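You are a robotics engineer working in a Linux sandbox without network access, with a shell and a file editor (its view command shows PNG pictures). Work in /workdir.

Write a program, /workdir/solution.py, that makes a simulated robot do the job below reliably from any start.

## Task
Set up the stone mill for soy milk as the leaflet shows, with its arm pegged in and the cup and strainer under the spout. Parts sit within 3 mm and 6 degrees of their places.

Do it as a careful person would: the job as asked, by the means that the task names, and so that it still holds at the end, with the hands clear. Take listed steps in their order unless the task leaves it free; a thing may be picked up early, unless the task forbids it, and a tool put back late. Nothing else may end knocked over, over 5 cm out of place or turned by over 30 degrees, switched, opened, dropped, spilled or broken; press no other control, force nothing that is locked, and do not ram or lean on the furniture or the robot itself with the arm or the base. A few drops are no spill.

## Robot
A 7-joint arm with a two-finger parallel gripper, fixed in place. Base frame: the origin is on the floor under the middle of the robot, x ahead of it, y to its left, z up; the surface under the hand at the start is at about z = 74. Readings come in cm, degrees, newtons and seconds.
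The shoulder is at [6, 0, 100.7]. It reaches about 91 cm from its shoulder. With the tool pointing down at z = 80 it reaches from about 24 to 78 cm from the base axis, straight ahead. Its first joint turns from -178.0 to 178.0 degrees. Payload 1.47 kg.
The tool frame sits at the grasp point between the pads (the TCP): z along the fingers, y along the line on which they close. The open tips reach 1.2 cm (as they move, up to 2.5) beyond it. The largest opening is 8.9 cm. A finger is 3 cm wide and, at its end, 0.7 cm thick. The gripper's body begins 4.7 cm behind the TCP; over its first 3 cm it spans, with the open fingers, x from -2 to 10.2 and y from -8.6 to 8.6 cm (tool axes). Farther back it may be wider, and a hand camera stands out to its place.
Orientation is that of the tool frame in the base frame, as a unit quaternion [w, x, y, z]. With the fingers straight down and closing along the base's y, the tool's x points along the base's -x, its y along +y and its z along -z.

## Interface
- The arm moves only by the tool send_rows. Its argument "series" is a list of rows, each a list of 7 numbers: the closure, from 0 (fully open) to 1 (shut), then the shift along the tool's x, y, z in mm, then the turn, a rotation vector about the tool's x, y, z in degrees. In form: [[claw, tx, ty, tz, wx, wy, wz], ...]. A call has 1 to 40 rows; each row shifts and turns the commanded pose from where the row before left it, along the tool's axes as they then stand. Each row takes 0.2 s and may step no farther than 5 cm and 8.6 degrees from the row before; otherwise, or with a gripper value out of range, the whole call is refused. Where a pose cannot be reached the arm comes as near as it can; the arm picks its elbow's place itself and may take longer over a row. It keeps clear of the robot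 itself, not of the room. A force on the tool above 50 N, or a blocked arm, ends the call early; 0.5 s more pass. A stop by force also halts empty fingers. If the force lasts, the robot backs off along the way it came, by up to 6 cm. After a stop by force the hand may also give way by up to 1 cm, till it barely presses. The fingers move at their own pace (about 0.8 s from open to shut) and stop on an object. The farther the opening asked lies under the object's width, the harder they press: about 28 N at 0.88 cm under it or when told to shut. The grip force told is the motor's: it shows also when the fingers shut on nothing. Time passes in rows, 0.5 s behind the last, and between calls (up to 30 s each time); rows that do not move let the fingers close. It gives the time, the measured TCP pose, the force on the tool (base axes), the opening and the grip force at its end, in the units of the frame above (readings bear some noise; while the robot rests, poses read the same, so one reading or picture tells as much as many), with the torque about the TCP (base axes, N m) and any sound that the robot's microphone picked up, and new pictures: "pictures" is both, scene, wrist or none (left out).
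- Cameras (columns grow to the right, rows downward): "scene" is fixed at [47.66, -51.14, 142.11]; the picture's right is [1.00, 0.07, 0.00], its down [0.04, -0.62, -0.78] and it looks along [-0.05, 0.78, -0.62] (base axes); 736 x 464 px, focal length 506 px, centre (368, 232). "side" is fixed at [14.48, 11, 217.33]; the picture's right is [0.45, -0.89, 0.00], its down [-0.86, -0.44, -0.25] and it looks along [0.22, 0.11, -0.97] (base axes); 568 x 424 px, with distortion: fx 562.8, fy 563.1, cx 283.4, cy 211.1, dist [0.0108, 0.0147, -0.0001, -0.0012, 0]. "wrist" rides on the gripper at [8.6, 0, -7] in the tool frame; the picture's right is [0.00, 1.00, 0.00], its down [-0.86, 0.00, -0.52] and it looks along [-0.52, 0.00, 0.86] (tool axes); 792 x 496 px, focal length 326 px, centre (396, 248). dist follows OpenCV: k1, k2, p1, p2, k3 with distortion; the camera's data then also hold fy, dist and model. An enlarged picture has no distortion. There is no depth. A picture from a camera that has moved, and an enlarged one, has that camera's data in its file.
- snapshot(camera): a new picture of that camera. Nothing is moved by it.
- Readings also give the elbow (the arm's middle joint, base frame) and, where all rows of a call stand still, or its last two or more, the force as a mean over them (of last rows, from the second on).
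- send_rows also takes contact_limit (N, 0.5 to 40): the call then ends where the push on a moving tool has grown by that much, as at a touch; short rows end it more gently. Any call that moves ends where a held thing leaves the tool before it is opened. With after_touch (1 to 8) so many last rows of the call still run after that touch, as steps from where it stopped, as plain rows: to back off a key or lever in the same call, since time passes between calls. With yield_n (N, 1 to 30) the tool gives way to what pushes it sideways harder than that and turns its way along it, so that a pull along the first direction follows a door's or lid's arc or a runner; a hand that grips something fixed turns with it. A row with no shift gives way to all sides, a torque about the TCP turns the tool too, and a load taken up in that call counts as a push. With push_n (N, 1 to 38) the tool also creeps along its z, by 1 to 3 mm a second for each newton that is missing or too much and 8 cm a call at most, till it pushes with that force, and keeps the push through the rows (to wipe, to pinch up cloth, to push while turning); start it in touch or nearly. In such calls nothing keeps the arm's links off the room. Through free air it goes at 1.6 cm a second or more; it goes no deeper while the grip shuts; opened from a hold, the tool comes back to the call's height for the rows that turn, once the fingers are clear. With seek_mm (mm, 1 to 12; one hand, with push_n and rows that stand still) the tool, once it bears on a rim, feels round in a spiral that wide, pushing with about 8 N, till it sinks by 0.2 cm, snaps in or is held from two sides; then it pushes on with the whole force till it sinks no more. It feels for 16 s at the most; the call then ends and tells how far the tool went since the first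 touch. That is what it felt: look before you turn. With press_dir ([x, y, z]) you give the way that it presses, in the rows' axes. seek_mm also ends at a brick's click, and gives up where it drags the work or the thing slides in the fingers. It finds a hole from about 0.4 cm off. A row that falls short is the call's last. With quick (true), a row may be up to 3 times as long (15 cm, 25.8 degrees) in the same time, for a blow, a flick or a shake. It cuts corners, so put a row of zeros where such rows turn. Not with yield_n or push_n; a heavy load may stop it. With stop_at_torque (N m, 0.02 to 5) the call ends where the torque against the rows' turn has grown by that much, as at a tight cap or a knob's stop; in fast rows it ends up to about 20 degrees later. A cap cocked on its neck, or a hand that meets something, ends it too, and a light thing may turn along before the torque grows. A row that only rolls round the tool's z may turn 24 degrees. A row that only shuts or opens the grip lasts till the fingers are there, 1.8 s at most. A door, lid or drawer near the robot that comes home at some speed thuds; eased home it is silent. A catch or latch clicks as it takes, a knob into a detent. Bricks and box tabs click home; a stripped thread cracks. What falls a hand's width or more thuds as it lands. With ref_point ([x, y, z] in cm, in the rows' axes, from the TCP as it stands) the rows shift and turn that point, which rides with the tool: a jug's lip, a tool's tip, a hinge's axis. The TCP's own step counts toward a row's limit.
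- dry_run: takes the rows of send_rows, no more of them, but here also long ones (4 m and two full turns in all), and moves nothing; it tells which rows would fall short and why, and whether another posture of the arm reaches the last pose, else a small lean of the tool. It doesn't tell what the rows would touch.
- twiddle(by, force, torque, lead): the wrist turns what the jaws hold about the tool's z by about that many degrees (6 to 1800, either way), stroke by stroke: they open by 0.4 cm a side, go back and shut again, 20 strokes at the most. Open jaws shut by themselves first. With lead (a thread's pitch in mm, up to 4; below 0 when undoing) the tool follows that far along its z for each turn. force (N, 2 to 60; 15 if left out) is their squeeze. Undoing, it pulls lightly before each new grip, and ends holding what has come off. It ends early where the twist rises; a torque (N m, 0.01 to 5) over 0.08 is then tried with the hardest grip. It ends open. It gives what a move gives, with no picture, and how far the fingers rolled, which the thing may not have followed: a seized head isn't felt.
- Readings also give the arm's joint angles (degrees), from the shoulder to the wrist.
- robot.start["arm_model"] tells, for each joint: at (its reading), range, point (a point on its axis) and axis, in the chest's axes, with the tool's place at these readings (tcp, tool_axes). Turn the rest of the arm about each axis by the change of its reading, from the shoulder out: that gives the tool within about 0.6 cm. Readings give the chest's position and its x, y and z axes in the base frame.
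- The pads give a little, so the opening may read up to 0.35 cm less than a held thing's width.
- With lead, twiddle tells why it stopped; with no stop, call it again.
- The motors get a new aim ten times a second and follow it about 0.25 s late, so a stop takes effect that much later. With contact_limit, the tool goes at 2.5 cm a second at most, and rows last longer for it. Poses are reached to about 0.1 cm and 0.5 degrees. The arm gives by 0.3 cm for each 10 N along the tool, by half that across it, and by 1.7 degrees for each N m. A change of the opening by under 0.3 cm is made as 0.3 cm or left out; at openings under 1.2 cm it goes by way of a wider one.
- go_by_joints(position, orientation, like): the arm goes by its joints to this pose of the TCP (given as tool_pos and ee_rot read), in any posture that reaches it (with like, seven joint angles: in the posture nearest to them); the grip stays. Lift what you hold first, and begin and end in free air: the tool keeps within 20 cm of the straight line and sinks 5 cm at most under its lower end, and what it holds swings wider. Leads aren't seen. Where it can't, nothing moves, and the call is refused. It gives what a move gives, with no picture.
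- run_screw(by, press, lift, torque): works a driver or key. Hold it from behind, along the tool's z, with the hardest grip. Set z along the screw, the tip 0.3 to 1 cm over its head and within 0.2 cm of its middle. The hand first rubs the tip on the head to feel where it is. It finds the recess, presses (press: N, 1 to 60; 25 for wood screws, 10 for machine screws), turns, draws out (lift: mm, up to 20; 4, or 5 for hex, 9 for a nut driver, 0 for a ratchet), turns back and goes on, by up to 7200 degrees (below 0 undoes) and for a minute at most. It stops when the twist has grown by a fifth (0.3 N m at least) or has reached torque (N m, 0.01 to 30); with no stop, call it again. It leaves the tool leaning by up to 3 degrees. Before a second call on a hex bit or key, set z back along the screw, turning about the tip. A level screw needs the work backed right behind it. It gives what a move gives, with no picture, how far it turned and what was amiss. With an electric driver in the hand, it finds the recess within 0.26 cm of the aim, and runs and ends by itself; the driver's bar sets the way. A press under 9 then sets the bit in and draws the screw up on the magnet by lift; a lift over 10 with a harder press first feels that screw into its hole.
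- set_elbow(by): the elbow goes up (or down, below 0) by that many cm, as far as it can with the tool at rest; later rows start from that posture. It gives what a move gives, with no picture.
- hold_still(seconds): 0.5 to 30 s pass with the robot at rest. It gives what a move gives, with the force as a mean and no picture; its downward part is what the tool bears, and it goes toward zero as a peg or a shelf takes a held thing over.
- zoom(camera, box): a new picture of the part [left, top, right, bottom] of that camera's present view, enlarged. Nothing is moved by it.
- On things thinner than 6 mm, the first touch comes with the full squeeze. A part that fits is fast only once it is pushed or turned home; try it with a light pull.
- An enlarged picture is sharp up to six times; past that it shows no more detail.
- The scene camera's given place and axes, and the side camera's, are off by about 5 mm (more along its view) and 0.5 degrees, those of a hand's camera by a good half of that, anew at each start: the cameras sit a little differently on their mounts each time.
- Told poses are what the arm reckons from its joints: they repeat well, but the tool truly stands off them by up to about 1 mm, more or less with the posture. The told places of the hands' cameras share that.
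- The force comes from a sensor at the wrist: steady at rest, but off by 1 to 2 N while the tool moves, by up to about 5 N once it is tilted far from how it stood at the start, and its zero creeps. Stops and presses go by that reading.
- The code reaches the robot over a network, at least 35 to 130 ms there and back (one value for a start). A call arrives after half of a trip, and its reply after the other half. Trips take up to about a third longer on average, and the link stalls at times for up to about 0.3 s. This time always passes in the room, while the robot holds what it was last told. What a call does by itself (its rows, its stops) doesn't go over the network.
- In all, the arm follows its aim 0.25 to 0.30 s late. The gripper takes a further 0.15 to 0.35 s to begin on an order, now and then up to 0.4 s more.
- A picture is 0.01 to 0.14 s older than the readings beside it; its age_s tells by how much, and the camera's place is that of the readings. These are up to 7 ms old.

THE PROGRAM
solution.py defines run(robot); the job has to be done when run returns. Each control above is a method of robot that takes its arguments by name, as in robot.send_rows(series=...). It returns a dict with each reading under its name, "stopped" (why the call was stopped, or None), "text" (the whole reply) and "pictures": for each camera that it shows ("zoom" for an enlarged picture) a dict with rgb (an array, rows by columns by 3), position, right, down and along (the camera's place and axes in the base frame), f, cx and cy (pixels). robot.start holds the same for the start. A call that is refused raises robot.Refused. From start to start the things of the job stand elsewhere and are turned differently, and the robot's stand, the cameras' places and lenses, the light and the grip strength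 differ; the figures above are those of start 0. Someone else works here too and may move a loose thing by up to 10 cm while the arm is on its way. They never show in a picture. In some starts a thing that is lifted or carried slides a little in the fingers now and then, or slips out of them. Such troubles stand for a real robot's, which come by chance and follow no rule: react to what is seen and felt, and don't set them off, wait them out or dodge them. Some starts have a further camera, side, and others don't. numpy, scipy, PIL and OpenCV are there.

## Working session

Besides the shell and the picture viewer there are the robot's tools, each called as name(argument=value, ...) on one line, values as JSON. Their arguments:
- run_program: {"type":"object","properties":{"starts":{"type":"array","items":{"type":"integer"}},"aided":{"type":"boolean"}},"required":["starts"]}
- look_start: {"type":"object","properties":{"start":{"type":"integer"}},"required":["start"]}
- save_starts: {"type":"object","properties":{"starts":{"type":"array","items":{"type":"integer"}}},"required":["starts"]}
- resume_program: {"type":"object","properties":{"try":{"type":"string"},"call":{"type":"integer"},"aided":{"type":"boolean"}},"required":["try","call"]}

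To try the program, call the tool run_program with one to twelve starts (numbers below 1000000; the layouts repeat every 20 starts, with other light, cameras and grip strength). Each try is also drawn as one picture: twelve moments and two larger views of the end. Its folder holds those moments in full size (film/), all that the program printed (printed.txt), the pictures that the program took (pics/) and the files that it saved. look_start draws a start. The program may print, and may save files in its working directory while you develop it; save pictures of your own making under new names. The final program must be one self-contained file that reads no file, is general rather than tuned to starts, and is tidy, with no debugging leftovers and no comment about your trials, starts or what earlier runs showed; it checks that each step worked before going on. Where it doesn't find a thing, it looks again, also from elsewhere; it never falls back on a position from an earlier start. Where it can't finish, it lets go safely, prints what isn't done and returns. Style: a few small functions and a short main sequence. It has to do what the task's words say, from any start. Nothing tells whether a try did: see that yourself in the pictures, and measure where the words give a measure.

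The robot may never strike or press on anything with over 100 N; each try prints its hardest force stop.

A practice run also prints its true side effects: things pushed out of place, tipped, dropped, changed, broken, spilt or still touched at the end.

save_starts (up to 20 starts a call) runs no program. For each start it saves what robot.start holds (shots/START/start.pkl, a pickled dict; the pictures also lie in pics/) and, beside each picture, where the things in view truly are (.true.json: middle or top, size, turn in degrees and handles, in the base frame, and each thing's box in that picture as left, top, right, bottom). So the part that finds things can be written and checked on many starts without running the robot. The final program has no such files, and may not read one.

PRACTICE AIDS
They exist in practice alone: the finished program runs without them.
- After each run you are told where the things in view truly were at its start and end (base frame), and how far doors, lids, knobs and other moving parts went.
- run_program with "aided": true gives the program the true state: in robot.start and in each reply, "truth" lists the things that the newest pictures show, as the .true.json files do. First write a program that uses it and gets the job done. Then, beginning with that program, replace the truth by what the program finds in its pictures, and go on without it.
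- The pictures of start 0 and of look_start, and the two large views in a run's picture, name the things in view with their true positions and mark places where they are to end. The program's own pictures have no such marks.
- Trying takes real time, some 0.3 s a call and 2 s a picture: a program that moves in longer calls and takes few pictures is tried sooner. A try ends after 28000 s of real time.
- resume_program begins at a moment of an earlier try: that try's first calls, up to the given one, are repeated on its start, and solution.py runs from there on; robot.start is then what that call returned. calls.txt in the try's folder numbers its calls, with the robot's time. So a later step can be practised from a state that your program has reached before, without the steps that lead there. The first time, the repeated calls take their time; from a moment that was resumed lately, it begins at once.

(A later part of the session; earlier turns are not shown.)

```bash
cd /workdir && ls -la . src dev && wc -l src/*.py && cat src/a_geometry.py
```

```text
.:
total 60
drwxr-xr-x  8 agent agent  4096 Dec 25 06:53 .
drwxr-xr-x 22 root  root   4096 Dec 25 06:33 ..
drwxr-xr-x  2 agent agent  4096 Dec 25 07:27 dev
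drwxr-xr-x  2 agent agent  4096 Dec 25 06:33 pics
drwxr-xr-x 27 agent agent  4096 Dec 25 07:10 runs
drwxr-xr-x 22 agent agent  4096 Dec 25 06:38 shots
-rw-r--r--  1 agent agent 17800 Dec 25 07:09 solution.py
drwxr-xr-x  2 agent agent  4096 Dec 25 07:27 src
drwxr-xr-x  3 agent agent  4096 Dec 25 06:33 start0
-rw-r--r--  1 agent agent   922 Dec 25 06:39 summ.py

dev:
total 12584
drwxr-xr-x 2 agent agent     4096 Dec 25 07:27 .
drwxr-xr-x 8 agent agent     4096 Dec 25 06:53 ..
-rw-r--r-- 1 agent agent     2839 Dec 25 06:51 ba.py
-rw-r--r-- 1 agent agent      872 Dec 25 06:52 cal004.npy
-rw-r--r-- 1 agent agent     3466 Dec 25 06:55 cal004.pkl
-rw-r--r-- 1 agent agent     2850 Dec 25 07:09 collect_main.py
-rw-r--r-- 1 agent agent 12621473 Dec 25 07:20 colours.pkl
-rw-r--r-- 1 agent agent     1689 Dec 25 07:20 colours.py
-rw-r--r-- 1 agent agent     1343 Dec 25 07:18 fit_truth.py
-rw-r--r-- 1 agent agent     1963 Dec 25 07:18 gt0.pkl
-rw-r--r-- 1 agent agent     1963 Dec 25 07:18 gt1.pkl
-rw-r--r-- 1 agent agent     1963 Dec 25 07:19 gt10.pkl
-rw-r--r-- 1 agent agent     1963 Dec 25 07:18 gt11.pkl
-rw-r--r-- 1 agent agent     1963 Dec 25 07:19 gt12.pkl
-rw-r--r-- 1 agent agent     1963 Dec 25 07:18 gt13.pkl
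-rw-r--r-- 1 agent agent     1963 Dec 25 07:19 gt14.pkl
-rw-r--r-- 1 agent agent     1963 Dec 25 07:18 gt15.pkl
-rw-r--r-- 1 agent agent     1963 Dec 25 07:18 gt16.pkl
-rw-r--r-- 1 agent agent     1963 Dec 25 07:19 gt17.pkl
-rw-r--r-- 1 agent agent     1963 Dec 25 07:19 gt18.pkl
-rw-r--r-- 1 agent agent     1963 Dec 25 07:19 gt19.pkl
-rw-r--r-- 1 agent agent     1963 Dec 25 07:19 gt2.pkl
-rw-r--r-- 1 agent agent     1963 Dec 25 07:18 gt3.pkl
-rw-r--r-- 1 agent agent     1963 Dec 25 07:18 gt4.pkl
-rw-r--r-- 1 agent agent     1963 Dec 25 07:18 gt5.pkl
-rw-r--r-- 1 agent agent     1963 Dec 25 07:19 gt6.pkl
-rw-r--r-- 1 agent agent     1963 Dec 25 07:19 gt7.pkl
-rw-r--r-- 1 agent agent     1963 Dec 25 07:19 gt8.pkl
-rw-r--r-- 1 agent agent     1963 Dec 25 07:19 gt9.pkl
-rw-r--r-- 1 agent agent      278 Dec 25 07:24 leftmat0.pkl
-rw-r--r-- 1 agent agent      278 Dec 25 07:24 leftmat1.pkl
-rw-r--r-- 1 agent agent      278 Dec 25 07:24 leftmat10.pkl
-rw-r--r-- 1 agent agent      278 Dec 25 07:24 leftmat11.pkl
-rw-r--r-- 1 agent agent      278 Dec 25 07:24 leftmat12.pkl
-rw-r--r-- 1 agent agent      278 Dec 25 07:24 leftmat13.pkl
-rw-r--r-- 1 agent agent      278 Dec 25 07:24 leftmat14.pkl
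-rw-r--r-- 1 agent agent      278 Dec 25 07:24 leftmat15.pkl
-rw-r--r-- 1 agent agent      278 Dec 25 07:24 leftmat16.pkl
-rw-r--r-- 1 agent agent      278 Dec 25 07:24 leftmat17.pkl
-rw-r--r-- 1 agent agent      278 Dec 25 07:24 leftmat18.pkl
-rw-r--r-- 1 agent agent      278 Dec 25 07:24 leftmat19.pkl
-rw-r--r-- 1 agent agent      278 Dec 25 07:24 leftmat2.pkl
-rw-r--r-- 1 agent agent      278 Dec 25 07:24 leftmat3.pkl
-rw-r--r-- 1 agent agent      278 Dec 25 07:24 leftmat4.pkl
-rw-r--r-- 1 agent agent      278 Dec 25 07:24 leftmat5.pkl
-rw-r--r-- 1 agent agent      278 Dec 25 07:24 leftmat6.pkl
-rw-r--r-- 1 agent agent      278 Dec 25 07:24 leftmat7.pkl
-rw-r--r-- 1 agent agent      278 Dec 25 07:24 leftmat8.pkl
-rw-r--r-- 1 agent agent      278 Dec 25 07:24 leftmat9.pkl
-rw-r--r-- 1 agent agent     3005 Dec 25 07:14 lib.py
-rw-r--r-- 1 agent agent     2185 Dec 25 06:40 lib0.py
-rw-r--r-- 1 agent agent     5173 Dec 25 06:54 measure.py
-rw-r--r-- 1 agent agent     3787 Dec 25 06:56 models.py
-rw-r--r-- 1 agent agent      367 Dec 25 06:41 mont.py
-rw-r--r-- 1 agent agent     7897 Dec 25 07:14 old_geometry.py
-rw-r--r-- 1 agent agent     6326 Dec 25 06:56 parts004.pkl
-rw-r--r-- 1 agent agent     1226 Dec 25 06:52 t1.py
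-rw-r--r-- 1 agent agent      802 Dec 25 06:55 t2.py
-rw-r--r-- 1 agent agent      784 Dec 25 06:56 t3.py
-rw-r--r-- 1 agent agent     1953 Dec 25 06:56 t4.py
-rw-r--r-- 1 agent agent      137 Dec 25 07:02 t5.py
-rw-r--r-- 1 agent agent     2083 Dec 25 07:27 test_room.py

src:
total 52
drwxr-xr-x 2 agent agent  4096 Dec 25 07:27 .
drwxr-xr-x 8 agent agent  4096 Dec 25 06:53 ..
-rw-r--r-- 1 agent agent 10890 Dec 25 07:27 a_geometry.py
-rw-r--r-- 1 agent agent  6012 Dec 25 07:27 b_models.py
-rw-r--r-- 1 agent agent  7064 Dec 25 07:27 c_vision.py
-rw-r--r-- 1 agent agent  9483 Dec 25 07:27 d_search.py
-rw-r--r-- 1 agent agent  3594 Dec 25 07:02 e_arm.py
  260 src/a_geometry.py
  120 src/b_models.py
  144 src/c_vision.py
  179 src/d_search.py
   58 src/e_arm.py
  761 total
"""Sets up the stone mill as its leaflet shows. Lengths are in cm, poses are 4 x 4 matrices."""
from functools import lru_cache

import cv2
import numpy as np
from scipy.spatial.transform import Rotation

X, Y, Z = np.eye(3)
GRAZE = 0.07


# ---------------------------------------------------------------- geometry

def unit(v):
    v = np.asarray(v, float)
    return v / (np.linalg.norm(v, axis=-1, keepdims=True) + 1e-12)


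def pose(position=(0, 0, 0), rotation=np.eye(3)):
    T = np.eye(4)
    T[:3, :3], T[:3, 3] = rotation, position
    return T


def shift(x=0.0, y=0.0, z=0.0):
    return pose((x, y, z))


def turn(axis, degrees):
    return pose(rotation=Rotation.from_rotvec(unit(axis) * np.radians(degrees)).as_matrix())


def inverse(T):
    return pose(-T[:3, :3].T @ T[:3, 3], T[:3, :3].T)


def apply(T, points):
    return np.asarray(points, float) @ T[:3, :3].T + T[:3, 3]


def small_move(step):
    return pose(step[:3], Rotation.from_rotvec(step[3:]).as_matrix())


def as_step(T):
    return np.r_[T[:3, 3], Rotation.from_matrix(T[:3, :3]).as_rotvec()]


def angle(a, b):
    return np.degrees(np.arccos(np.clip(unit(a) @ unit(b), -1, 1)))


def align(a, b):
    """The least turn that takes direction a to direction b."""
    axis = np.cross(a, b)
    if np.linalg.norm(axis) < 1e-9:
        axis = np.cross(a, (0.3, 0.5, 0.8))
    return turn(axis, angle(a, b))


def spread(a, b, step):
    """Evenly spaced points between a and b, ends left out."""
    a, b = np.asarray(a, float), np.asarray(b, float)
    n = max(1, round(np.linalg.norm(b - a) / step))
    return a + np.multiply.outer((np.arange(n) + 0.5) / n, b - a)


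def line(a, b, step):
    """Points of a straight edge, each with its tangent."""
    points = spread(a, b, step)
    return np.c_[points, np.tile(unit(np.subtract(b, a)), (len(points), 1))]


def circle(radius, z, step, x=0.0, y=0.0):
    """Points of a level round edge, each with its tangent."""
    t = spread([0], [2 * np.pi], min(step / radius, 0.3))[:, 0]
    c, s = np.cos(t), np.sin(t)
    return np.c_[x + radius * c, y + radius * s, z + 0 * t, -s, c, 0 * t]


def moved(T, samples):
    """Moves points that each carry a direction."""
    return np.c_[apply(T, samples[:, :3]), samples[:, 3:] @ T[:3, :3].T]


def polygon_distance(corners, points, sides=slice(None)):
    """Signed distance of 2D points from a polygon, measured to the given sides."""
    along = np.roll(corners, -1, 0) - corners
    dx, dy = points[:, :1] - corners[:, 0], points[:, 1:2] - corners[:, 1]
    t = np.clip((dx * along[:, 0] + dy * along[:, 1]) / (along ** 2).sum(1), 0, 1)
    gap = np.sqrt(((dx - t * along[:, 0]) ** 2 + (dy - t * along[:, 1]) ** 2)[:, sides].min(1))
    crossings = ((dy >= 0) != (dy >= along[:, 1])) & ((dx * along[:, 1] < dy * along[:, 0]) == (along[:, 1] > 0))
    return np.where(crossings.sum(1) % 2, -gap, gap)


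class Lathe:
    """A solid of revolution about z, from its anticlockwise (radius, height) outline.

    With gap, a slot of that half width is cut out of it along +x."""

    def __init__(self, outline, colour=None, frame=np.eye(4), gap=-np.inf):
        self.corners, self.colour, self.frame, self.gap = np.array(outline, float), colour, frame, gap
        ends = np.roll(self.corners, -1, 0)
        self.real = self.corners[:, 0] + ends[:, 0] > 0
        self.starts, self.ends = self.corners[self.real], ends[self.real]

    def in_gap(self, x, y):
        return np.minimum(self.gap - abs(y), x)

    def uncut(self, samples):
        samples = np.vstack([np.zeros((0, 6)), *samples])
        return samples[self.in_gap(*samples.T[:2]) < 0]

    def distance(self, p):
        whole = polygon_distance(self.corners, np.c_[np.hypot(p[:, 0], p[:, 1]), p[:, 2]], self.real)
        return np.maximum(whole, self.in_gap(*p.T[:2]))

    def crossed(self, p, rays):
        """Which rays, leaving the points p, pass through a face."""
        (r0, z0), (dr, dz) = self.starts.T, (self.ends - self.starts).T
        climb = np.where(abs(rays[:, 2:]) < 1e-4, 1e-4, rays[:, 2:])
        t0, dt = (z0 - p[:, 2:]) / climb, dz / climb
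        x0, y0, dx, dy = p[:, :1] + rays[:, :1] * t0, p[:, 1:2] + rays[:, 1:2] * t0, rays[:, :1] * dt, rays[:, 1:2] * dt
        a, b, c = dx * dx + dy * dy - dr * dr, x0 * dx + y0 * dy - r0 * dr, x0 * x0 + y0 * y0 - r0 * r0
        with np.errstate(invalid="ignore", divide="ignore"):
            s = (np.multiply.outer((1, -1), np.sqrt(b * b - a * c)) - b) / a
            hit = (abs(s - 0.5) <= 0.5) & (t0 + s * dt > GRAZE) & (self.in_gap(x0 + s * dx, y0 + s * dy) < 0)
        return hit.any((0, 2))

    def surface(self, step):
        rings = []
        for a, b in zip(self.starts, self.ends):
            dr, dz = unit(b - a)
            for r, z in spread(a, b, step):
                ring = circle(r, z, step)
                rings.append(np.c_[ring[:, :3], dz * ring[:, 4], -dz * ring[:, 3], 0 * ring[:, 5] - dr])
        return self.uncut(rings)

    def creases(self, step):
        c = self.corners
        bends = (unit(c - np.roll(c, 1, 0)) * unit(np.roll(c, -1, 0) - c)).sum(1)
        return self.uncut(circle(r, z, step) for (r, z), bend in zip(c, bends) if r > 0 and bend < 0.9)

    def flanks(self, step, eye):
        """The lines along which the round faces turn away from the eye."""
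        found = []
        for (r0, z0), (r1, z1) in zip(self.starts, self.ends):
            if z1 - z0 > 0.25:
                cosine = (r0 + (eye[2] - z0) * (r1 - r0) / (z1 - z0)) / (np.hypot(*eye[:2]) + 1e-9)
                for side in (1, -1) if abs(cosine) < 1 else ():
                    t = np.arctan2(eye[1], eye[0]) + side * np.arccos(cosine)
                    out = np.array([np.cos(t), np.sin(t), 0])
                    found.append(line(r0 * out + z0 * Z, r1 * out + z1 * Z, step))
        return self.uncut(found)


class Prism:
    """An anticlockwise (x, y) outline drawn out between two heights."""

    def __init__(self, outline, low, high, colour=None, frame=np.eye(4)):
        self.corners, self.colour, self.frame = np.array(outline, float), colour, frame
        self.low, self.high = low, high
        self.starts, self.ends = self.corners, np.roll(self.corners, -1, 0)

    def distance(self, p):
        flat, tall = polygon_distance(self.corners, p), np.maximum(self.low - p[:, 2], p[:, 2] - self.high)
        return np.minimum(np.maximum(flat, tall), 0) + np.hypot(np.maximum(flat, 0), np.maximum(tall, 0))

    def crossed(self, p, rays):
        """Which rays, leaving the points p, pass through a face."""
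        (x0, y0), (dx, dy) = self.starts.T, (self.ends - self.starts).T
        x, y, slant = x0 - p[:, :1], y0 - p[:, 1:2], rays[:, :1] * dy - rays[:, 1:2] * dx + 1e-12
        t, s = (x * dy - y * dx) / slant, (x * rays[:, 1:2] - y * rays[:, :1]) / slant
        z = p[:, 2:] + t * rays[:, 2:]
        hit = ((t > GRAZE) & (abs(s - 0.5) <= 0.5) & (self.low < z) & (z < self.high)).any(1)
        for z in self.low, self.high:
            t = (z - p[:, 2]) / (rays[:, 2] + 1e-12)
            hit |= (t > GRAZE) & (polygon_distance(self.corners, p + t[:, None] * rays) < 0)
        return hit

    def surface(self, step):
        found = []
        for a, b in zip(self.starts, self.ends):
            dx, dy = unit(b - a)
            found += [(*p, z, dy, -dx, 0) for p in spread(a, b, step) for z, in spread([self.low], [self.high], step)]
        low, high = self.corners.min(0), self.corners.max(0)
        grid = np.array([(x, y) for x, in spread(low[:1], high[:1], step) for y, in spread(low[1:], high[1:], step)])
        for p in grid[polygon_distance(self.corners, grid) < 0]:
            found += [(*p, self.low, 0, 0, -1), (*p, self.high, 0, 0, 1)]
        return np.array(found)

    def creases(self, step):
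        level = [line((*a, z), (*b, z), step) for a, b in zip(self.starts, self.ends) for z in (self.low, self.high)]
        return np.vstack(level + [line((*a, self.low), (*a, self.high), step) for a in self.corners])

    def flanks(self, step, eye):
        return np.zeros((0, 6))


def block(x0, x1, y0, y1, z0, z1, colour=None):
    y0, y1 = sorted((y0, y1))
    return Prism([(x0, y0), (x1, y0), (x1, y1), (x0, y1)], z0, z1, colour)


class Shape:
    """Solids joined rigidly, with marks (holes, stripes) that show as edges on them."""

    def __init__(self, solids, marks=(), step=0.25):
        self.solids, self.step = [(solid, inverse(solid.frame)) for solid in solids], step
        self.creases = np.vstack([moved(solid.frame, solid.creases(step)) for solid in solids] + list(marks))
        skins = [moved(solid.frame, solid.surface(step)) for solid in solids]
        self.skin = np.vstack(skins)
        self.colours = list(dict.fromkeys(solid.colour for solid in solids))
        self.paint = np.repeat([self.colours.index(solid.colour) for solid in solids], [len(skin) for skin in skins])
        self.centre = (self.creases[:, :3].min(0) + self.creases[:, :3].max(0)) / 2
        self.radius = np.linalg.norm(self.creases[:, :3] - self.centre, axis=1).max()

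    def distance(self, points):
        return np.min([solid.distance(apply(back, points)) for solid, back in self.solids], 0)

    def edges(self, eye):
        flanks = [moved(solid.frame, solid.flanks(self.step, apply(back, eye))) for solid, back in self.solids]
        return np.vstack([self.creases] + flanks)

    def hides(self, points, eye):
        """Which points have this shape between them and the eye."""
        rays, hidden = unit(eye - points), np.zeros(len(points), bool)
        near = np.linalg.norm(np.cross(self.centre - points, rays), axis=1) < self.radius
        for solid, back in self.solids if near.any() else ():
            hidden[near] |= solid.crossed(apply(back, points[near]), rays[near] @ back[:3, :3].T)
        return hidden


class Body:
    """A shape at a pose."""

    def __init__(self, shape, T):
        self.shape, self.pose, self.back = shape, T, inverse(T)
        self.centre = apply(T, shape.centre)

    def distance(self, points, limit=3.0):
        """How far the points are from the body, exact up to the limit."""
        gaps = np.full(len(points), limit)
        near = np.linalg.norm(points - self.centre, axis=1) < self.shape.radius + limit
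        if near.any():
            gaps[near] = np.minimum(self.shape.distance(apply(self.back, points[near])), limit)
        return gaps

    def hides(self, points, eye):
        return self.shape.hides(apply(self.back, points), apply(self.back, eye))

    def edges(self, eye):
        return moved(self.pose, self.shape.edges(apply(self.back, eye)))

    def skin(self):
        return moved(self.pose, self.shape.skin)

    def turned(self, rotation):
        """The body turned about its middle, in the base's axes."""
        return Body(self.shape, pose(self.centre) @ rotation @ pose(-self.centre) @ self.pose)
```

```bash
cd /workdir && cat src/b_models.py && cat src/e_arm.py
```

```text
# ---------------------------------------------------------------- the things of the job

TABLE, TABLE_SIZE = 74.0, (124, 80)
ON_EDGE = turn(X, 90)
MOUNT = pose((8.6, 0, -7), np.array([(0, 1, 0), (-0.8554, 0, -0.518), (-0.518, 0, 0.8554)]).T)

# Log of red and of blue over green, against the table top: the two means, their spreads and their correlation.
COLOURS = {
    "table": (0, 0, 0.014, 0.021, -0.17),
    "mat": (-0.228, -0.006, 0.022, 0.022, 0.5),
    "rosewood": (0.169, -0.015, 0.043, 0.05, -0.76),
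    "granite": (-0.019, 0.07, 0.012, 0.018, -0.17),
    "slate": (-0.07, 0.15, 0.016, 0.022, 0.16),
    "red": (0.361, -0.149, 0.076, 0.053, -0.53),
    "beech": (0.157, -0.191, 0.045, 0.06, -0.7),
    "china": (-0.055, 0.089, 0.033, 0.033, 0.66),
    "bamboo": (0.103, -0.26, 0.036, 0.092, -0.6),
    "mesh": (0.012, 0.071, 0.065, 0.043, -0.8),
    "orange": (0.456, -0.312, 0.108, 0.137, -0.85),
    "brass": (0.157, -0.771, 0.074, 0.152, -0.6),
}


def basin_shape():
    bowl = [(0, 7.7), (8.1, 7.7), (8.5, 8.1), (8.5, 9), (4.7, 9), (4.7, 11.7), (4.6, 11.8), (0.73, 11.8),
            (0.65, 11.72), (0.65, 10.3), (0, 10.3)]
    rim = [(7.4, 9), (8.5, 9), (8.5, 10.3), (8.3, 10.5), (7.6, 10.5), (7.4, 10.3)]
    ring = [(2.6, 1.6), (3.3, 1.6), (3.3, 2.3), (2.8, 2.3)]
    posts = [block(a, b, side * 1.4, side * 2.14, 9, 10.43, "granite")
             for a, b in ((7.21, 8.54), (9.56, 10.39)) for side in (1, -1)]
    return Shape([Lathe(bowl, "granite"), Lathe(rim, "granite", gap=1.4), Lathe(ring, "rosewood", shift(13.8)),
                  block(7.21, 10.39, -2.14, 2.14, 7.7, 9, "granite"), *posts,
                  block(-8.72, 17.42, -6.97, 6.97, 0, 1.6, "rosewood")], step=0.4)


def stone_shape():
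    outline = [(0, 0), (4.5, 0), (4.7, 0.2), (4.7, 3.4), (4.5, 3.6), (2.6, 3.6), (2.6, 4.98), (2.48, 5.1),
               (1.95, 5.1), (1.95, 3.55), (0, 3.55)]
    mouth = [line((4.6, y, 1.39), (4.6, y, 2.78), 0.1) for y in (-0.955, 0.955)]
    for z in 1.39, 2.78:
        rim = circle(4.7, z, 0.1)
        mouth.append(rim[rim[:, 0] > 4.6])
    holes = [circle(0.36, 3.6, 0.08, 3.75), circle(0.445, 3.55, 0.1, -1.13)]
    return Shape([Lathe(outline, "slate")], mouth + holes)


def arm_shape():
    half = [(0, 0.7), (0.3, 0.9), (6, 0.9), (7, 1.3), (9, 1.3), (9.6, 0.7)]
    holes = [circle(r, z, 0.1, x) for x, r in ((1.9, 0.39), (8.2, 0.55)) for z in (-0.655, 0.655)]
    return Shape([Prism([(x, -y) for x, y in half] + half[::-1], -0.655, 0.655, "beech")], holes, 0.15)


def spout_shape():
    wall = [(-2.75, 0), (3.43, 0), (3.43, 1.04), (2.24, 2.45), (-2.75, 2.45)]
    walls = [Prism(wall, low, low + 0.38, "bamboo", ON_EDGE) for low in (-1.29, 0.91)]
    lugs = [block(-0.39, 0.39, side * 1.29, side * 2.04, 0, 1.7, "bamboo") for side in (1, -1)]
    return Shape(walls + lugs + [block(-2.75, 3.43, -0.91, 0.91, 0, 0.35, "bamboo")], step=0.15)


def rack_shape():
    """The mat that carries three ring holders and two ribs."""
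    rings = [Lathe([(hole, 1), (outer, 1), (outer, top), (hole, top)], "mat", shift(x, y))
             for x, y, outer, hole, top in ((-8.57, -5.46, 1.25, 0.65, 2), (5.94, -6.17, 1.2, 0.55, 2.05),
                                            (-8.86, 5.05, 1, 0.35, 2.4))]
    ribs = [block(-4.52, -2.52, y - 0.3, y + 0.3, 1, 1.8, "mat") for y in (-0.5, 4.5)]
    return Shape([block(-11.5, 11.5, -9.5, 9.5, 0, 1, "mat"), *rings, *ribs], step=0.4)


def leaflet_shape():
    plate = [(0, 0), (0.4, 0), (15.6, 26.3), (15.25, 26.5)]
    return Shape([Prism(plate, -21, 21, "granite", turn(Z, 90) @ ON_EDGE)], step=1)


def tip_reach(width):
    """How far the finger tips stand beyond the TCP."""
    return np.sqrt(5.5 ** 2 - (width / 2 - 0.9) ** 2) - 2.99


@lru_cache(None)
def hand_shape(width):
    half, tip = width / 2, tip_reach(width)
    link = [(1.3, -7.6), (1.3, -10), (5.2, -10), (half + 4.3, tip - 8.4), (half + 4.3, tip - 6.2),
            (half + 1.3, tip - 3.6), (half + 0.2, tip - 4), (half + 0.2, tip - 5)]
    body = [(-3.9, -18), (3.9, -18), (3.9, -11), (2.3, -4.7), (-2.3, -4.7), (-3.9, -11)]
    stalk = [(3, -13), (3.8, -13.4), (9.6, -9.6), (8.8, -8.8)]
    solids = [Prism(body, -5.2, 5.2, frame=ON_EDGE), block(-5.7, -3.3, -1.7, 1.7, -12.2, -8.2)]
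    for side in 1, -1:
        solids += [block(-1.6, 1.6, side * half, side * (half + 0.7), tip - 4, tip),
                   block(-0.75, 0.75, side * (half + 0.7), side * (half + 1.2), tip - 4, tip - 0.8),
                   Prism(link, -1.4, 1.4, frame=turn(Z, 90 * side) @ ON_EDGE)]
    return Shape(solids, step=0.8)


def turned_shape(outline, colour, step, marks=()):
    return Shape([Lathe(outline, colour)], marks, step)


SHAPES = {
    "rack": rack_shape(),
    "mat": Shape([block(-11.5, 11.5, -9.5, 9.5, 0, 1, "mat")], step=0.4),
    "leaflet": leaflet_shape(),
    "basin": basin_shape(),
    "stone": stone_shape(),
    "arm": arm_shape(),
    "spout": spout_shape(),
    "pivot": turned_shape([(0, 0), (0.45, 0), (0.6, 0.15), (0.6, 2.65), (0.45, 2.8), (0, 2.8)], "brass", 0.1),
    "peg": turned_shape([(0, 0), (0.16, 0), (0.3, 0.3), (0.3, 2), (0.62, 2), (0.62, 4.3), (0.45, 4.5), (0, 4.5)],
                        "bamboo", 0.1),
    "handle": turned_shape([(0, 0), (0.33, 0), (0.49, 0.18), (0.49, 1.3), (0.92, 1.3), (1.08, 4), (1.08, 6.72),
                            (0.65, 7.3), (0, 7.3)], "red", 0.12),
    "hopper": turned_shape([(1.4, 0), (1.6, 0), (1.83, 0.18), (1.83, 1.9), (2.9, 3.67), (2.9, 4.93), (2.54, 4.93),
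                            (2.54, 3.7), (1.4, 1.9)], "beech", 0.2),
    "cup": turned_shape([(0, 0), (2.35, 0), (2.49, 0.15), (2.9, 5.1), (2.82, 5.2), (2.67, 5.2), (2.2, 0.4), (0, 0.4)],
                        "china", 0.2, [circle(2.83, 4.19, 0.2), circle(2.86, 4.58, 0.2)]),
    "strainer": Shape([Lathe([(2.1, 1.72), (2.47, 1.75), (2.9, 2.2), (2.9, 3.4), (2.55, 3.4)], "orange"),
                       Lathe([(0, 0), (1.95, 0), (2.34, 1.75), (2.1, 1.72), (1.85, 0.18), (0, 0.18)], "mesh")],
                      step=0.2),
}


# ---------------------------------------------------------------- the arm's joints

class Arm:
    """Kinematics for planning; every method takes many postures (in radians) at once."""

    def __init__(self, start):
        model = start["arm_model"]
        chest = pose(start["chest position"], np.transpose(start["chest axes"]))
        self.at = np.radians(model["at"])
        self.low, self.high = np.radians(model["range"]).T
        self.points, self.axes = apply(chest, model["point"]), unit(model["axis"] @ chest[:3, :3].T)
        self.tool = chest @ pose(model["tcp"], Rotation.from_matrix(np.transpose(model["tool_axes"])).as_matrix())
        self.shoulder = self.points[0]

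    def chain(self, postures):
        """The joints' points and axes, and the tool's pose."""
        T = np.tile(np.eye(4), (len(postures), 1, 1))
        points, axes = [], []
        for point, axis, change in zip(self.points, self.axes, (postures - self.at).T):
            points.append(T[:, :3, :3] @ point + T[:, :3, 3])
            axes.append(T[:, :3, :3] @ axis)
            joint = np.tile(np.eye(4), (len(postures), 1, 1))
            joint[:, :3, :3] = Rotation.from_rotvec(np.outer(change, axis)).as_matrix()
            joint[:, :3, 3] = point - joint[:, :3, :3] @ point
            T = T @ joint
        return np.stack(points, 1), np.stack(axes, 1), T @ self.tool

    def solve(self, targets, postures, rounds=30):
        """Postures near the given ones that reach the targets with the elbow up, and how awkward each is."""
        for left in range(rounds, -1, -1):
            points, axes, tool = self.chain(postures)
            miss = np.c_[(targets[:, :3, 3] - tool[:, :3, 3]) / 30,
                         Rotation.from_matrix(targets[:, :3, :3] @ tool[:, :3, :3].transpose(0, 2, 1)).as_rotvec()]
            J = np.concatenate([np.cross(axes, tool[:, None, :3, 3] - points) / 30, axes], 2).transpose(0, 2, 1)
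            if left:
                inverted = np.linalg.solve(J @ J.transpose(0, 2, 1) + 1e-3 * np.eye(6), J).transpose(0, 2, 1)
                ease = np.clip(postures, self.low + 0.5, self.high - 0.5) - postures
                ease[:, 2] -= 0.3 * postures[:, 2]
                ease *= 0.5 * (left > 6)
                step = ease + (inverted @ (miss - (J @ ease[..., None])[..., 0])[..., None])[..., 0]
                step /= np.maximum(1, abs(step).max(1, keepdims=True) / 0.5)
                postures = np.clip(postures + step, self.low + 0.1, self.high - 0.1)
        room = np.minimum(postures - self.low, self.high - postures).min(1)
        agility = np.linalg.svd(J, compute_uv=False)[:, -1]
        awkward = (4 * np.maximum(0.45 - room, 0) + 12 * np.maximum(0.2 - agility, 0) + 0.5 * postures[:, 2] ** 2
                   + 2 * np.maximum(abs(postures[:, 4]) - 1.8, 0))
        return postures, np.where(abs(miss).max(1) < 0.003, awkward, np.inf)

    def reach(self, targets, near):
        """The best posture for each target and its cost, which counts the way from the posture near."""
        wrists = [(twist, bend, roll) for twist, bend in ((0, 1.2), (0, -0.7), (1.5, 1), (-1.5, 1)) for roll in (-1.7, 1.7)]
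        headings = np.arctan2(*(targets[:, :2, 3] - self.shoulder[:2]).T[::-1])
        seeds = np.array([(heading, 0.3, 0, 1.8, *wrist) for heading in headings for wrist in wrists])
        found, cost = self.solve(np.repeat(targets, len(wrists), 0), seeds)
        cost = (cost + 0.08 * abs(found - near).sum(1)).reshape(len(targets), -1)
        return found[cost.argmin(1) + len(wrists) * np.arange(len(targets))], cost.min(1)
```

```bash
cd /workdir && cat src/c_vision.py && cat src/d_search.py
```

```text
# ---------------------------------------------------------------- measuring in pictures

class View:
    """A picture with its camera, and the hand if it is the wrist's."""

    def __init__(self, picture, mounting=np.eye(4), width=None, white=(0, 0)):
        axes = Rotation.from_matrix(np.c_[picture["right"], picture["down"], picture["along"]]).as_matrix()
        self.told = pose(picture["position"], axes)
        self.f, self.centre = picture["f"], np.array([picture["cx"], picture["cy"]]) - 0.5
        self.size = np.array(picture["rgb"].shape[1::-1])
        self.logs = cv2.GaussianBlur(np.log(picture["rgb"].astype(np.float32) + 12), (0, 0), 0.8)
        self.white, self.tool = white, self.told @ inverse(MOUNT)
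        self.hand = [] if width is None else [Body(hand_shape(round(width, 1)), self.tool)]
        self.mount(mounting)

    def mount(self, mounting):
        """Corrects the camera's told pose by the way it really sits."""
        self.camera = self.told @ mounting
        self.back, self.eye = inverse(self.camera), self.camera[:3, 3]

    def project(self, points):
        p = apply(self.back, points)
        return self.centre + self.f * p[..., :2] / np.maximum(p[..., 2:], 1e-3)

    def unproject(self, pixels, depth):
        return apply(self.camera, depth * np.c_[(pixels - self.centre) / self.f, np.ones(len(pixels))])

    def chroma(self, pixels):
        logs = sample(self.logs, pixels)
        return logs[..., ::2] - logs[..., 1:2] - self.white

    def scale(self, point):
        """Pixels to a cm at that point."""
        return self.f / max(apply(self.back, point)[2], 1)

    def shows(self, points, bodies=()):
        """Which points are in the picture and not behind the hand or one of the bodies."""
        seen = (abs(self.project(points) - self.size / 2) < self.size / 2 - 4).all(1)
        for body in [*bodies, *self.hand]:
            seen[seen] = ~body.hides(points[seen], self.eye)
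        return seen

    def visible_edges(self, body, others):
        edges = body.edges(self.eye)
        return edges[self.shows(edges[:, :3], [body, *others])]

    def profiles(self, edges, reach):
        """Looks across each model edge, reach pixels either way: its normal, and where and how strong edges are."""
        at = self.project(edges[:, :3])
        along = unit(self.project(edges[:, :3] + 0.01 * edges[:, 3:]) - at)
        across = along[:, ::-1] * (-1, 1)
        steps = np.arange(-reach - 2, reach + 3)
        lines = at[:, None] + across[:, None] * steps[:, None]
        profile = sum(sample(self.logs, lines + k * along[:, None]) for k in (-3, -1.5, 0, 1.5, 3)) / 5
        slope = np.linalg.norm(profile[:, 2:] - profile[:, :-2], axis=2) / 2
        before, here, after = slope[:, :-2], slope[:, 1:-1], slope[:, 2:]
        strength = here ** 2 / (here ** 2 + 0.04 ** 2) * ((here >= after) & (here > before) & (here > 0.012))
        offsets = steps[2:-2] + np.clip(0.5 * (before - after) / (before - 2 * here + after - 1e-9), -0.5, 0.5)
        return across, offsets, strength

    def match(self, edges, blur):
        """Pairs model edges with the picture's, after a vote on their common shift: normals, offsets and weights."""
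        reach = int(3 * blur) + 2
        across, offsets, strength = self.profiles(edges, reach)
        shifts = np.mgrid[-2:2:17j, -2:2:17j].reshape(2, -1)
        shifts = shifts[:, np.hypot(*shifts) <= 2]
        expected = blur * across @ shifts
        smooth = cv2.GaussianBlur(strength, (2 * reach + 1, 1), 0.5 + blur / 6)
        votes = np.take_along_axis(smooth, np.round(expected).astype(int) + reach, 1).sum(0)
        expected = expected[:, [(votes * bell(np.hypot(*shifts), 3)).argmax()]]
        weights = strength * bell(offsets - expected, 0.5 + blur / 2)
        best = np.arange(len(edges)), weights.argmax(1)
        return across, offsets[best], weights[best]


def bell(x, width):
    return np.exp(-0.5 * (x / width) ** 2)


def sample(image, pixels):
    pixels = pixels.astype(np.float32)
    return cv2.remap(image, pixels[..., 0], pixels[..., 1], cv2.INTER_LINEAR, borderMode=cv2.BORDER_REPLICATE)


def edge_equations(body, view, others, tolerance):
    """A row for each edge point: how it moves with the body (6) and with the camera (6), its miss, its weight."""
    edges = view.visible_edges(body, others)
    if len(edges) < 5:
        return np.zeros((0, 14))
    blur = max(tolerance * view.scale(body.centre), 1)
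    across, offsets, weights = view.match(edges, blur)
    points = edges[:, :3]
    pull = np.stack([((view.project(points + 1e-3 * axis) - view.project(points)) * across).sum(1) / 1e-3
                     for axis in (X, Y, Z)], 1)
    R, C = body.pose[:3, :3], view.camera[:3, :3]
    rows = np.c_[pull @ R, np.cross(points - body.pose[:3, 3], pull) @ R,
                 -pull @ C, -np.cross(points - view.eye, pull) @ C, offsets]
    return np.c_[rows / (0.5 + blur / 2), weights]


def robust_step(rows, strayed, doubt):
    """The step that explains most of the misses, held back by how far the unknowns have strayed already."""
    A, misses, weights = rows[:, :len(doubt)], rows[:, 12], 0.1 * rows[:, 13]
    trust, firm = weights, 1 / np.square(doubt)
    for _ in range(5):
        step = np.linalg.solve(A.T * trust @ A + np.diag(firm), A.T * trust @ misses - firm * strayed)
        trust = weights / (1 + (misses - A @ step) ** 2) ** 2
    return step


def fit(body, views, others, tolerances, doubt=(1, 1, 1, 0.3, 0.3, 0.3)):
    """Moves a body onto its edges in the views; doubt is how far (cm, radians) it may be from where it was put."""
    first = body
    for tolerance in tolerances:
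        rows = np.vstack([edge_equations(body, view, others, tolerance) for view in views])
        body = Body(body.shape, body.pose @ small_move(robust_step(rows, as_step(first.back @ body.pose), doubt)))
    return body


def calibrate(basin, views, others):
    """Fits the level basin together with the way that the wrist camera sits on its mount."""
    first, mounting = basin, np.eye(4)
    doubt = (9, 9, 0.03, 1e-3, 1e-3, 9, 0.4, 0.4, 0.4, 0.01, 0.01, 0.01)
    for tolerance in np.geomspace(0.6, 0.04, 14):
        rows = np.vstack([edge_equations(basin, view, others, tolerance) for view in views])
        step = robust_step(rows, np.r_[as_step(first.back @ basin.pose), as_step(mounting)], doubt)
        basin, mounting = Body(basin.shape, basin.pose @ small_move(step[:6])), mounting @ small_move(step[6:])
        for view in views:
            view.mount(mounting)
    return basin, mounting


def edge_support(body, views, others, tolerance=0.04):
    """The share of the body's visible edges that the views bear out."""
    support = [0.0]
    for view in views:
        edges = view.visible_edges(body, others)
        if len(edges):
            blur = max(tolerance * view.scale(body.centre), 0.8)
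            _, offsets, strength = view.profiles(edges, int(2 * blur) + 1)
            support += list((strength * bell(offsets, blur)).max(1))
    return np.mean(support)


# ---------------------------------------------------------------- finding things

def likeness(chroma, colour):
    """From -1 to 1: how much rather the pixels are of this colour than of the others."""
    odds = {}
    for name, (red, blue, red_spread, blue_spread, link) in COLOURS.items():
        a, b = (chroma[..., 0] - red) / red_spread, (chroma[..., 1] - blue) / blue_spread
        far = (a * a - 2 * link * a * b + b * b) / (1 - link ** 2)
        odds[name] = (1 + far / 4) ** -3 / (red_spread * blue_spread * np.sqrt(1 - link ** 2))
    anything = 0.05 + 0.03 * sum(odds.values()) + 0.3 * (odds["table"] + odds["mat"])
    own = odds[colour] * (3 if colour in ("table", "mat") else 1)
    return (own - anything) / (own + anything)


def ground_grid(centre, reach, cell, z=TABLE):
    steps = np.arange(-reach, reach + cell / 2, cell)
    return np.stack(np.broadcast_arrays(centre[0] + steps, centre[1] + steps[:, None], z), -1)


def table_white(view):
    """The commonest chroma of the surface under the camera."""
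    points = ground_grid(view.eye + 15 * view.camera[:3, 2], 30, 1.5).reshape(-1, 3)
    chroma = view.chroma(view.project(points[view.shows(points)])[None])[0] + view.white
    white = np.median(chroma, 0)
    for width in np.geomspace(0.06, 0.02, 12):
        white = np.average(chroma, 0, bell(chroma - white, width).prod(1) + 1e-12)
    return white


def colour_map(points, views, colour, masks):
    """The likeness at a grid of points, over the views that show them; 0 where none does."""
    total, count = 0, 0.3
    for view in views:
        seen = view.shows(points.reshape(-1, 3), masks).reshape(points.shape[:2])
        total, count = total + seen * likeness(view.chroma(view.project(points)), colour), count + seen
    return (total / count).astype(np.float32)


def find_rectangle(views, colour, size, z, near, headings, masks):
    """The pose on the table at which a level rectangle of that colour stands out best, and by how much."""
    likely = colour_map(ground_grid(near, 100, 1, z), views, colour, masks)
    best = -np.inf, None
    for heading in headings:
        frame = shift(*near[:2], TABLE) @ turn(Z, heading)
        level = sample(likely, apply(frame, ground_grid((0, 0), 120, 1))[..., :2] - near[:2] + 100)
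        inner, edge, outer = (cv2.boxFilter(level, -1, (size[0] + k, size[1] + k), normalize=False) for k in (-6, 0, 6))
        contrast = ((edge - inner) - (outer - edge))[60:-60, 60:-60] / (12 * sum(size))
        y, x = np.unravel_index(contrast.argmax(), contrast.shape)
        if contrast[y, x] > best[0]:
            best = contrast[y, x], frame @ shift(x - 60, y - 60)
    return best[::-1]


class Patch:
    """The colours of one view round a place, against which silhouettes of one shape are scored."""

    def __init__(self, view, shape, place, reach, masks, others):
        self.view, self.shape, self.place = view, shape, place
        self.cell = 1.3 * shape.step * view.scale(place)
        self.half, self.slack = (int(length / (1.3 * shape.step)) + 4 for length in (1.2 * shape.radius, reach))
        pixels = view.project(place) + self.cell * ground_grid((0, 0), self.half + self.slack, 1)[..., :2]
        depth, flat = view.f / view.scale(place), pixels.reshape(-1, 2)
        seen = view.shows(view.unproject(flat, max(depth - shape.radius, 1)), others)
        seen &= view.shows(view.unproject(flat, 3 * depth), masks)
        chroma = view.chroma(pixels)
        self.maps = [(likeness(chroma, colour) * seen.reshape(pixels.shape[:2])).astype(np.float32)
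                     for colour in shape.colours]
        self.weight = seen.mean()

    def scores(self, body, offsets):
        """Up to 1, for each offset of the body: its colours lie under its silhouette, and not round it."""
        points, middle = apply(body.pose, self.shape.skin[:, :3]), self.view.project(body.centre)
        order = np.argsort(-apply(self.view.back, points)[:, 2])
        x, y = np.clip(np.round((self.view.project(points) - middle) / self.cell) + self.half, 0, 2 * self.half)[order].T
        paint = np.zeros((2 * self.half + 1,) * 2, np.uint8)
        paint[y.astype(int), x.astype(int)] = self.shape.paint[order] + 1
        inside = np.sign(paint)
        ring = cv2.dilate(inside, np.ones((5, 5))) - inside
        parts = [(image, paint == k + 1) for k, image in enumerate(self.maps)] + [(-np.max(self.maps, 0), ring)]
        total = sum(cv2.matchTemplate(image, mask.astype(np.float32), cv2.TM_CCORR) for image, mask in parts)
        at = (self.view.project(body.centre + offsets) - self.view.project(self.place)) / self.cell + self.slack
        return sample(total, at[None])[0] / (inside.sum() + ring.sum())


def colour_masks(shape, others):
    """The known bodies that could be taken for this shape by their colour."""
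    return [body for body in others if body.shape.radius < 30 and any(
        likeness(np.array(COLOURS[theirs][:2]), shape.colours[0]) > -0.5 for theirs in body.shape.colours)]


def colour_support(body, views, others):
    patches = [Patch(view, body.shape, body.centre, 0, colour_masks(body.shape, others), others) for view in views]
    return np.average([patch.scores(body, np.zeros((1, 3)))[0] for patch in patches],
                      weights=[patch.weight + 1e-6 for patch in patches])


def likely_places(shape, views, others, ground, count):
    """The places over the ground grid where the shape's first colour gathers."""
    points = ground + min(shape.radius / 3, 2) * Z
    likely = colour_map(points, views, shape.colours[0], colour_masks(shape, others))
    cell = points[0, 1, 0] - points[0, 0, 0]
    likely = cv2.GaussianBlur(np.maximum(likely, -0.2), (0, 0), 0.45 * shape.radius / cell)
    places = []
    while len(places) < count and likely.max() > -0.03:
        places.append(ground.reshape(-1, 3)[likely.argmax()])
        likely[np.linalg.norm(ground - places[-1], axis=2) < 1.2 * shape.radius] = -1
    return places


def resting_turns(name):
    yaws = [turn(Z, yaw) for yaw in range(0, 360, 15)]
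    if name == "basin":
        return yaws
    if name in ("arm", "spout"):
        return [yaw @ turn(X, roll) for yaw in yaws for roll in ((0, 90) if name == "arm" else (0, 90, 180, 270))]
    return [np.eye(4), turn(X, 180)] + [yaw @ ON_EDGE for yaw in yaws]


def best_silhouette(bodies, patches, reach):
    """For each of the bodies, its score and the body shifted to where its silhouette fits best."""
    shape = bodies[0].shape
    offsets = np.mgrid[-reach:reach:15j, -reach:reach:15j, -0.5:0.5:3j].reshape(3, -1).T
    found = []
    for body in bodies:
        scores = sum(patch.weight * patch.scores(body, offsets) for patch in patches)
        scores = scores / sum(patch.weight for patch in patches) - 0.02 * abs(offsets[:, 2])
        found.append((scores.max(), Body(shape, pose(offsets[scores.argmax()]) @ body.pose)))
    return sorted(found, key=lambda pair: -pair[0])


def guesses_at(name, place, views, others):
    """A few unlike poses in which the thing may rest at this place, with their scores, and the patches there."""
    shape = SHAPES[name]
    reach = 0.8 + 0.35 * shape.radius
    bodies = [Body(shape, T @ pose(-shape.centre)) for T in resting_turns(name)]
    bodies = [Body(shape, pose(place - body.skin()[:, 2].min() * Z) @ body.pose) for body in bodies]
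    middle = np.mean([body.centre for body in bodies], 0)
    patches = [Patch(view, shape, middle, 1.5 * reach + 1.5, colour_masks(shape, others), others)
               for view in views if view.shows(middle[None])[0]]
    guesses = []
    for score, body in best_silhouette(bodies, patches, reach) if patches else ():
        if len(guesses) < 5 and all(np.linalg.norm(as_step(body.back @ other.pose)[3:]) > 0.9 for _, other, _ in guesses):
            guesses.append((score, body, patches))
    return guesses


def settle(name, body, patches, views, others):
    """Refines a guess, first by its silhouette and then by its edges."""
    axes = (Z,) if name == "basin" else (X, Y, Z)
    for degrees in 14, 8, 4:
        turns = [body] + [body.turned(turn(axis, sign * degrees)) for axis in axes for sign in (1, -1)]
        body = best_silhouette(turns, patches, 0.5)[0][1]
    body = fit(body, views, others, (0.3, 0.25, 0.2, 0.15, 0.1, 0.07, 0.05))
    return spin_to_marks(body, views, others) if name == "stone" else body


def spin_to_marks(body, views, others):
    spins = [Body(body.shape, body.pose @ turn(Z, degrees)) for degrees in range(0, 360, 5)]
    return fit(max(spins, key=lambda spun: edge_support(spun, views, others, 0.08)), views, others, (0.1, 0.07, 0.05))


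def support(body, views, others):
    """Up to 2: how well edges and colours bear the body out."""
    return edge_support(body, views, others) + colour_support(body, views, others)


def find(name, views, others, ground):
    """The best-supported body of that name on the ground grid, and its support."""
    places = likely_places(SHAPES[name], views, others, ground, 4)
    guesses = sorted((guess for place in places for guess in guesses_at(name, place, views, others)), key=lambda g: -g[0])
    found = [(0, None)]
    for score, body, patches in guesses[:7]:
        if score > guesses[0][0] - 0.3:
            showing = [patch.view for patch in patches]
            body = settle(name, body, patches, showing, others)
            found.append((support(body, showing, others), body))
    return sorted(found, key=lambda pair: -pair[0])
```

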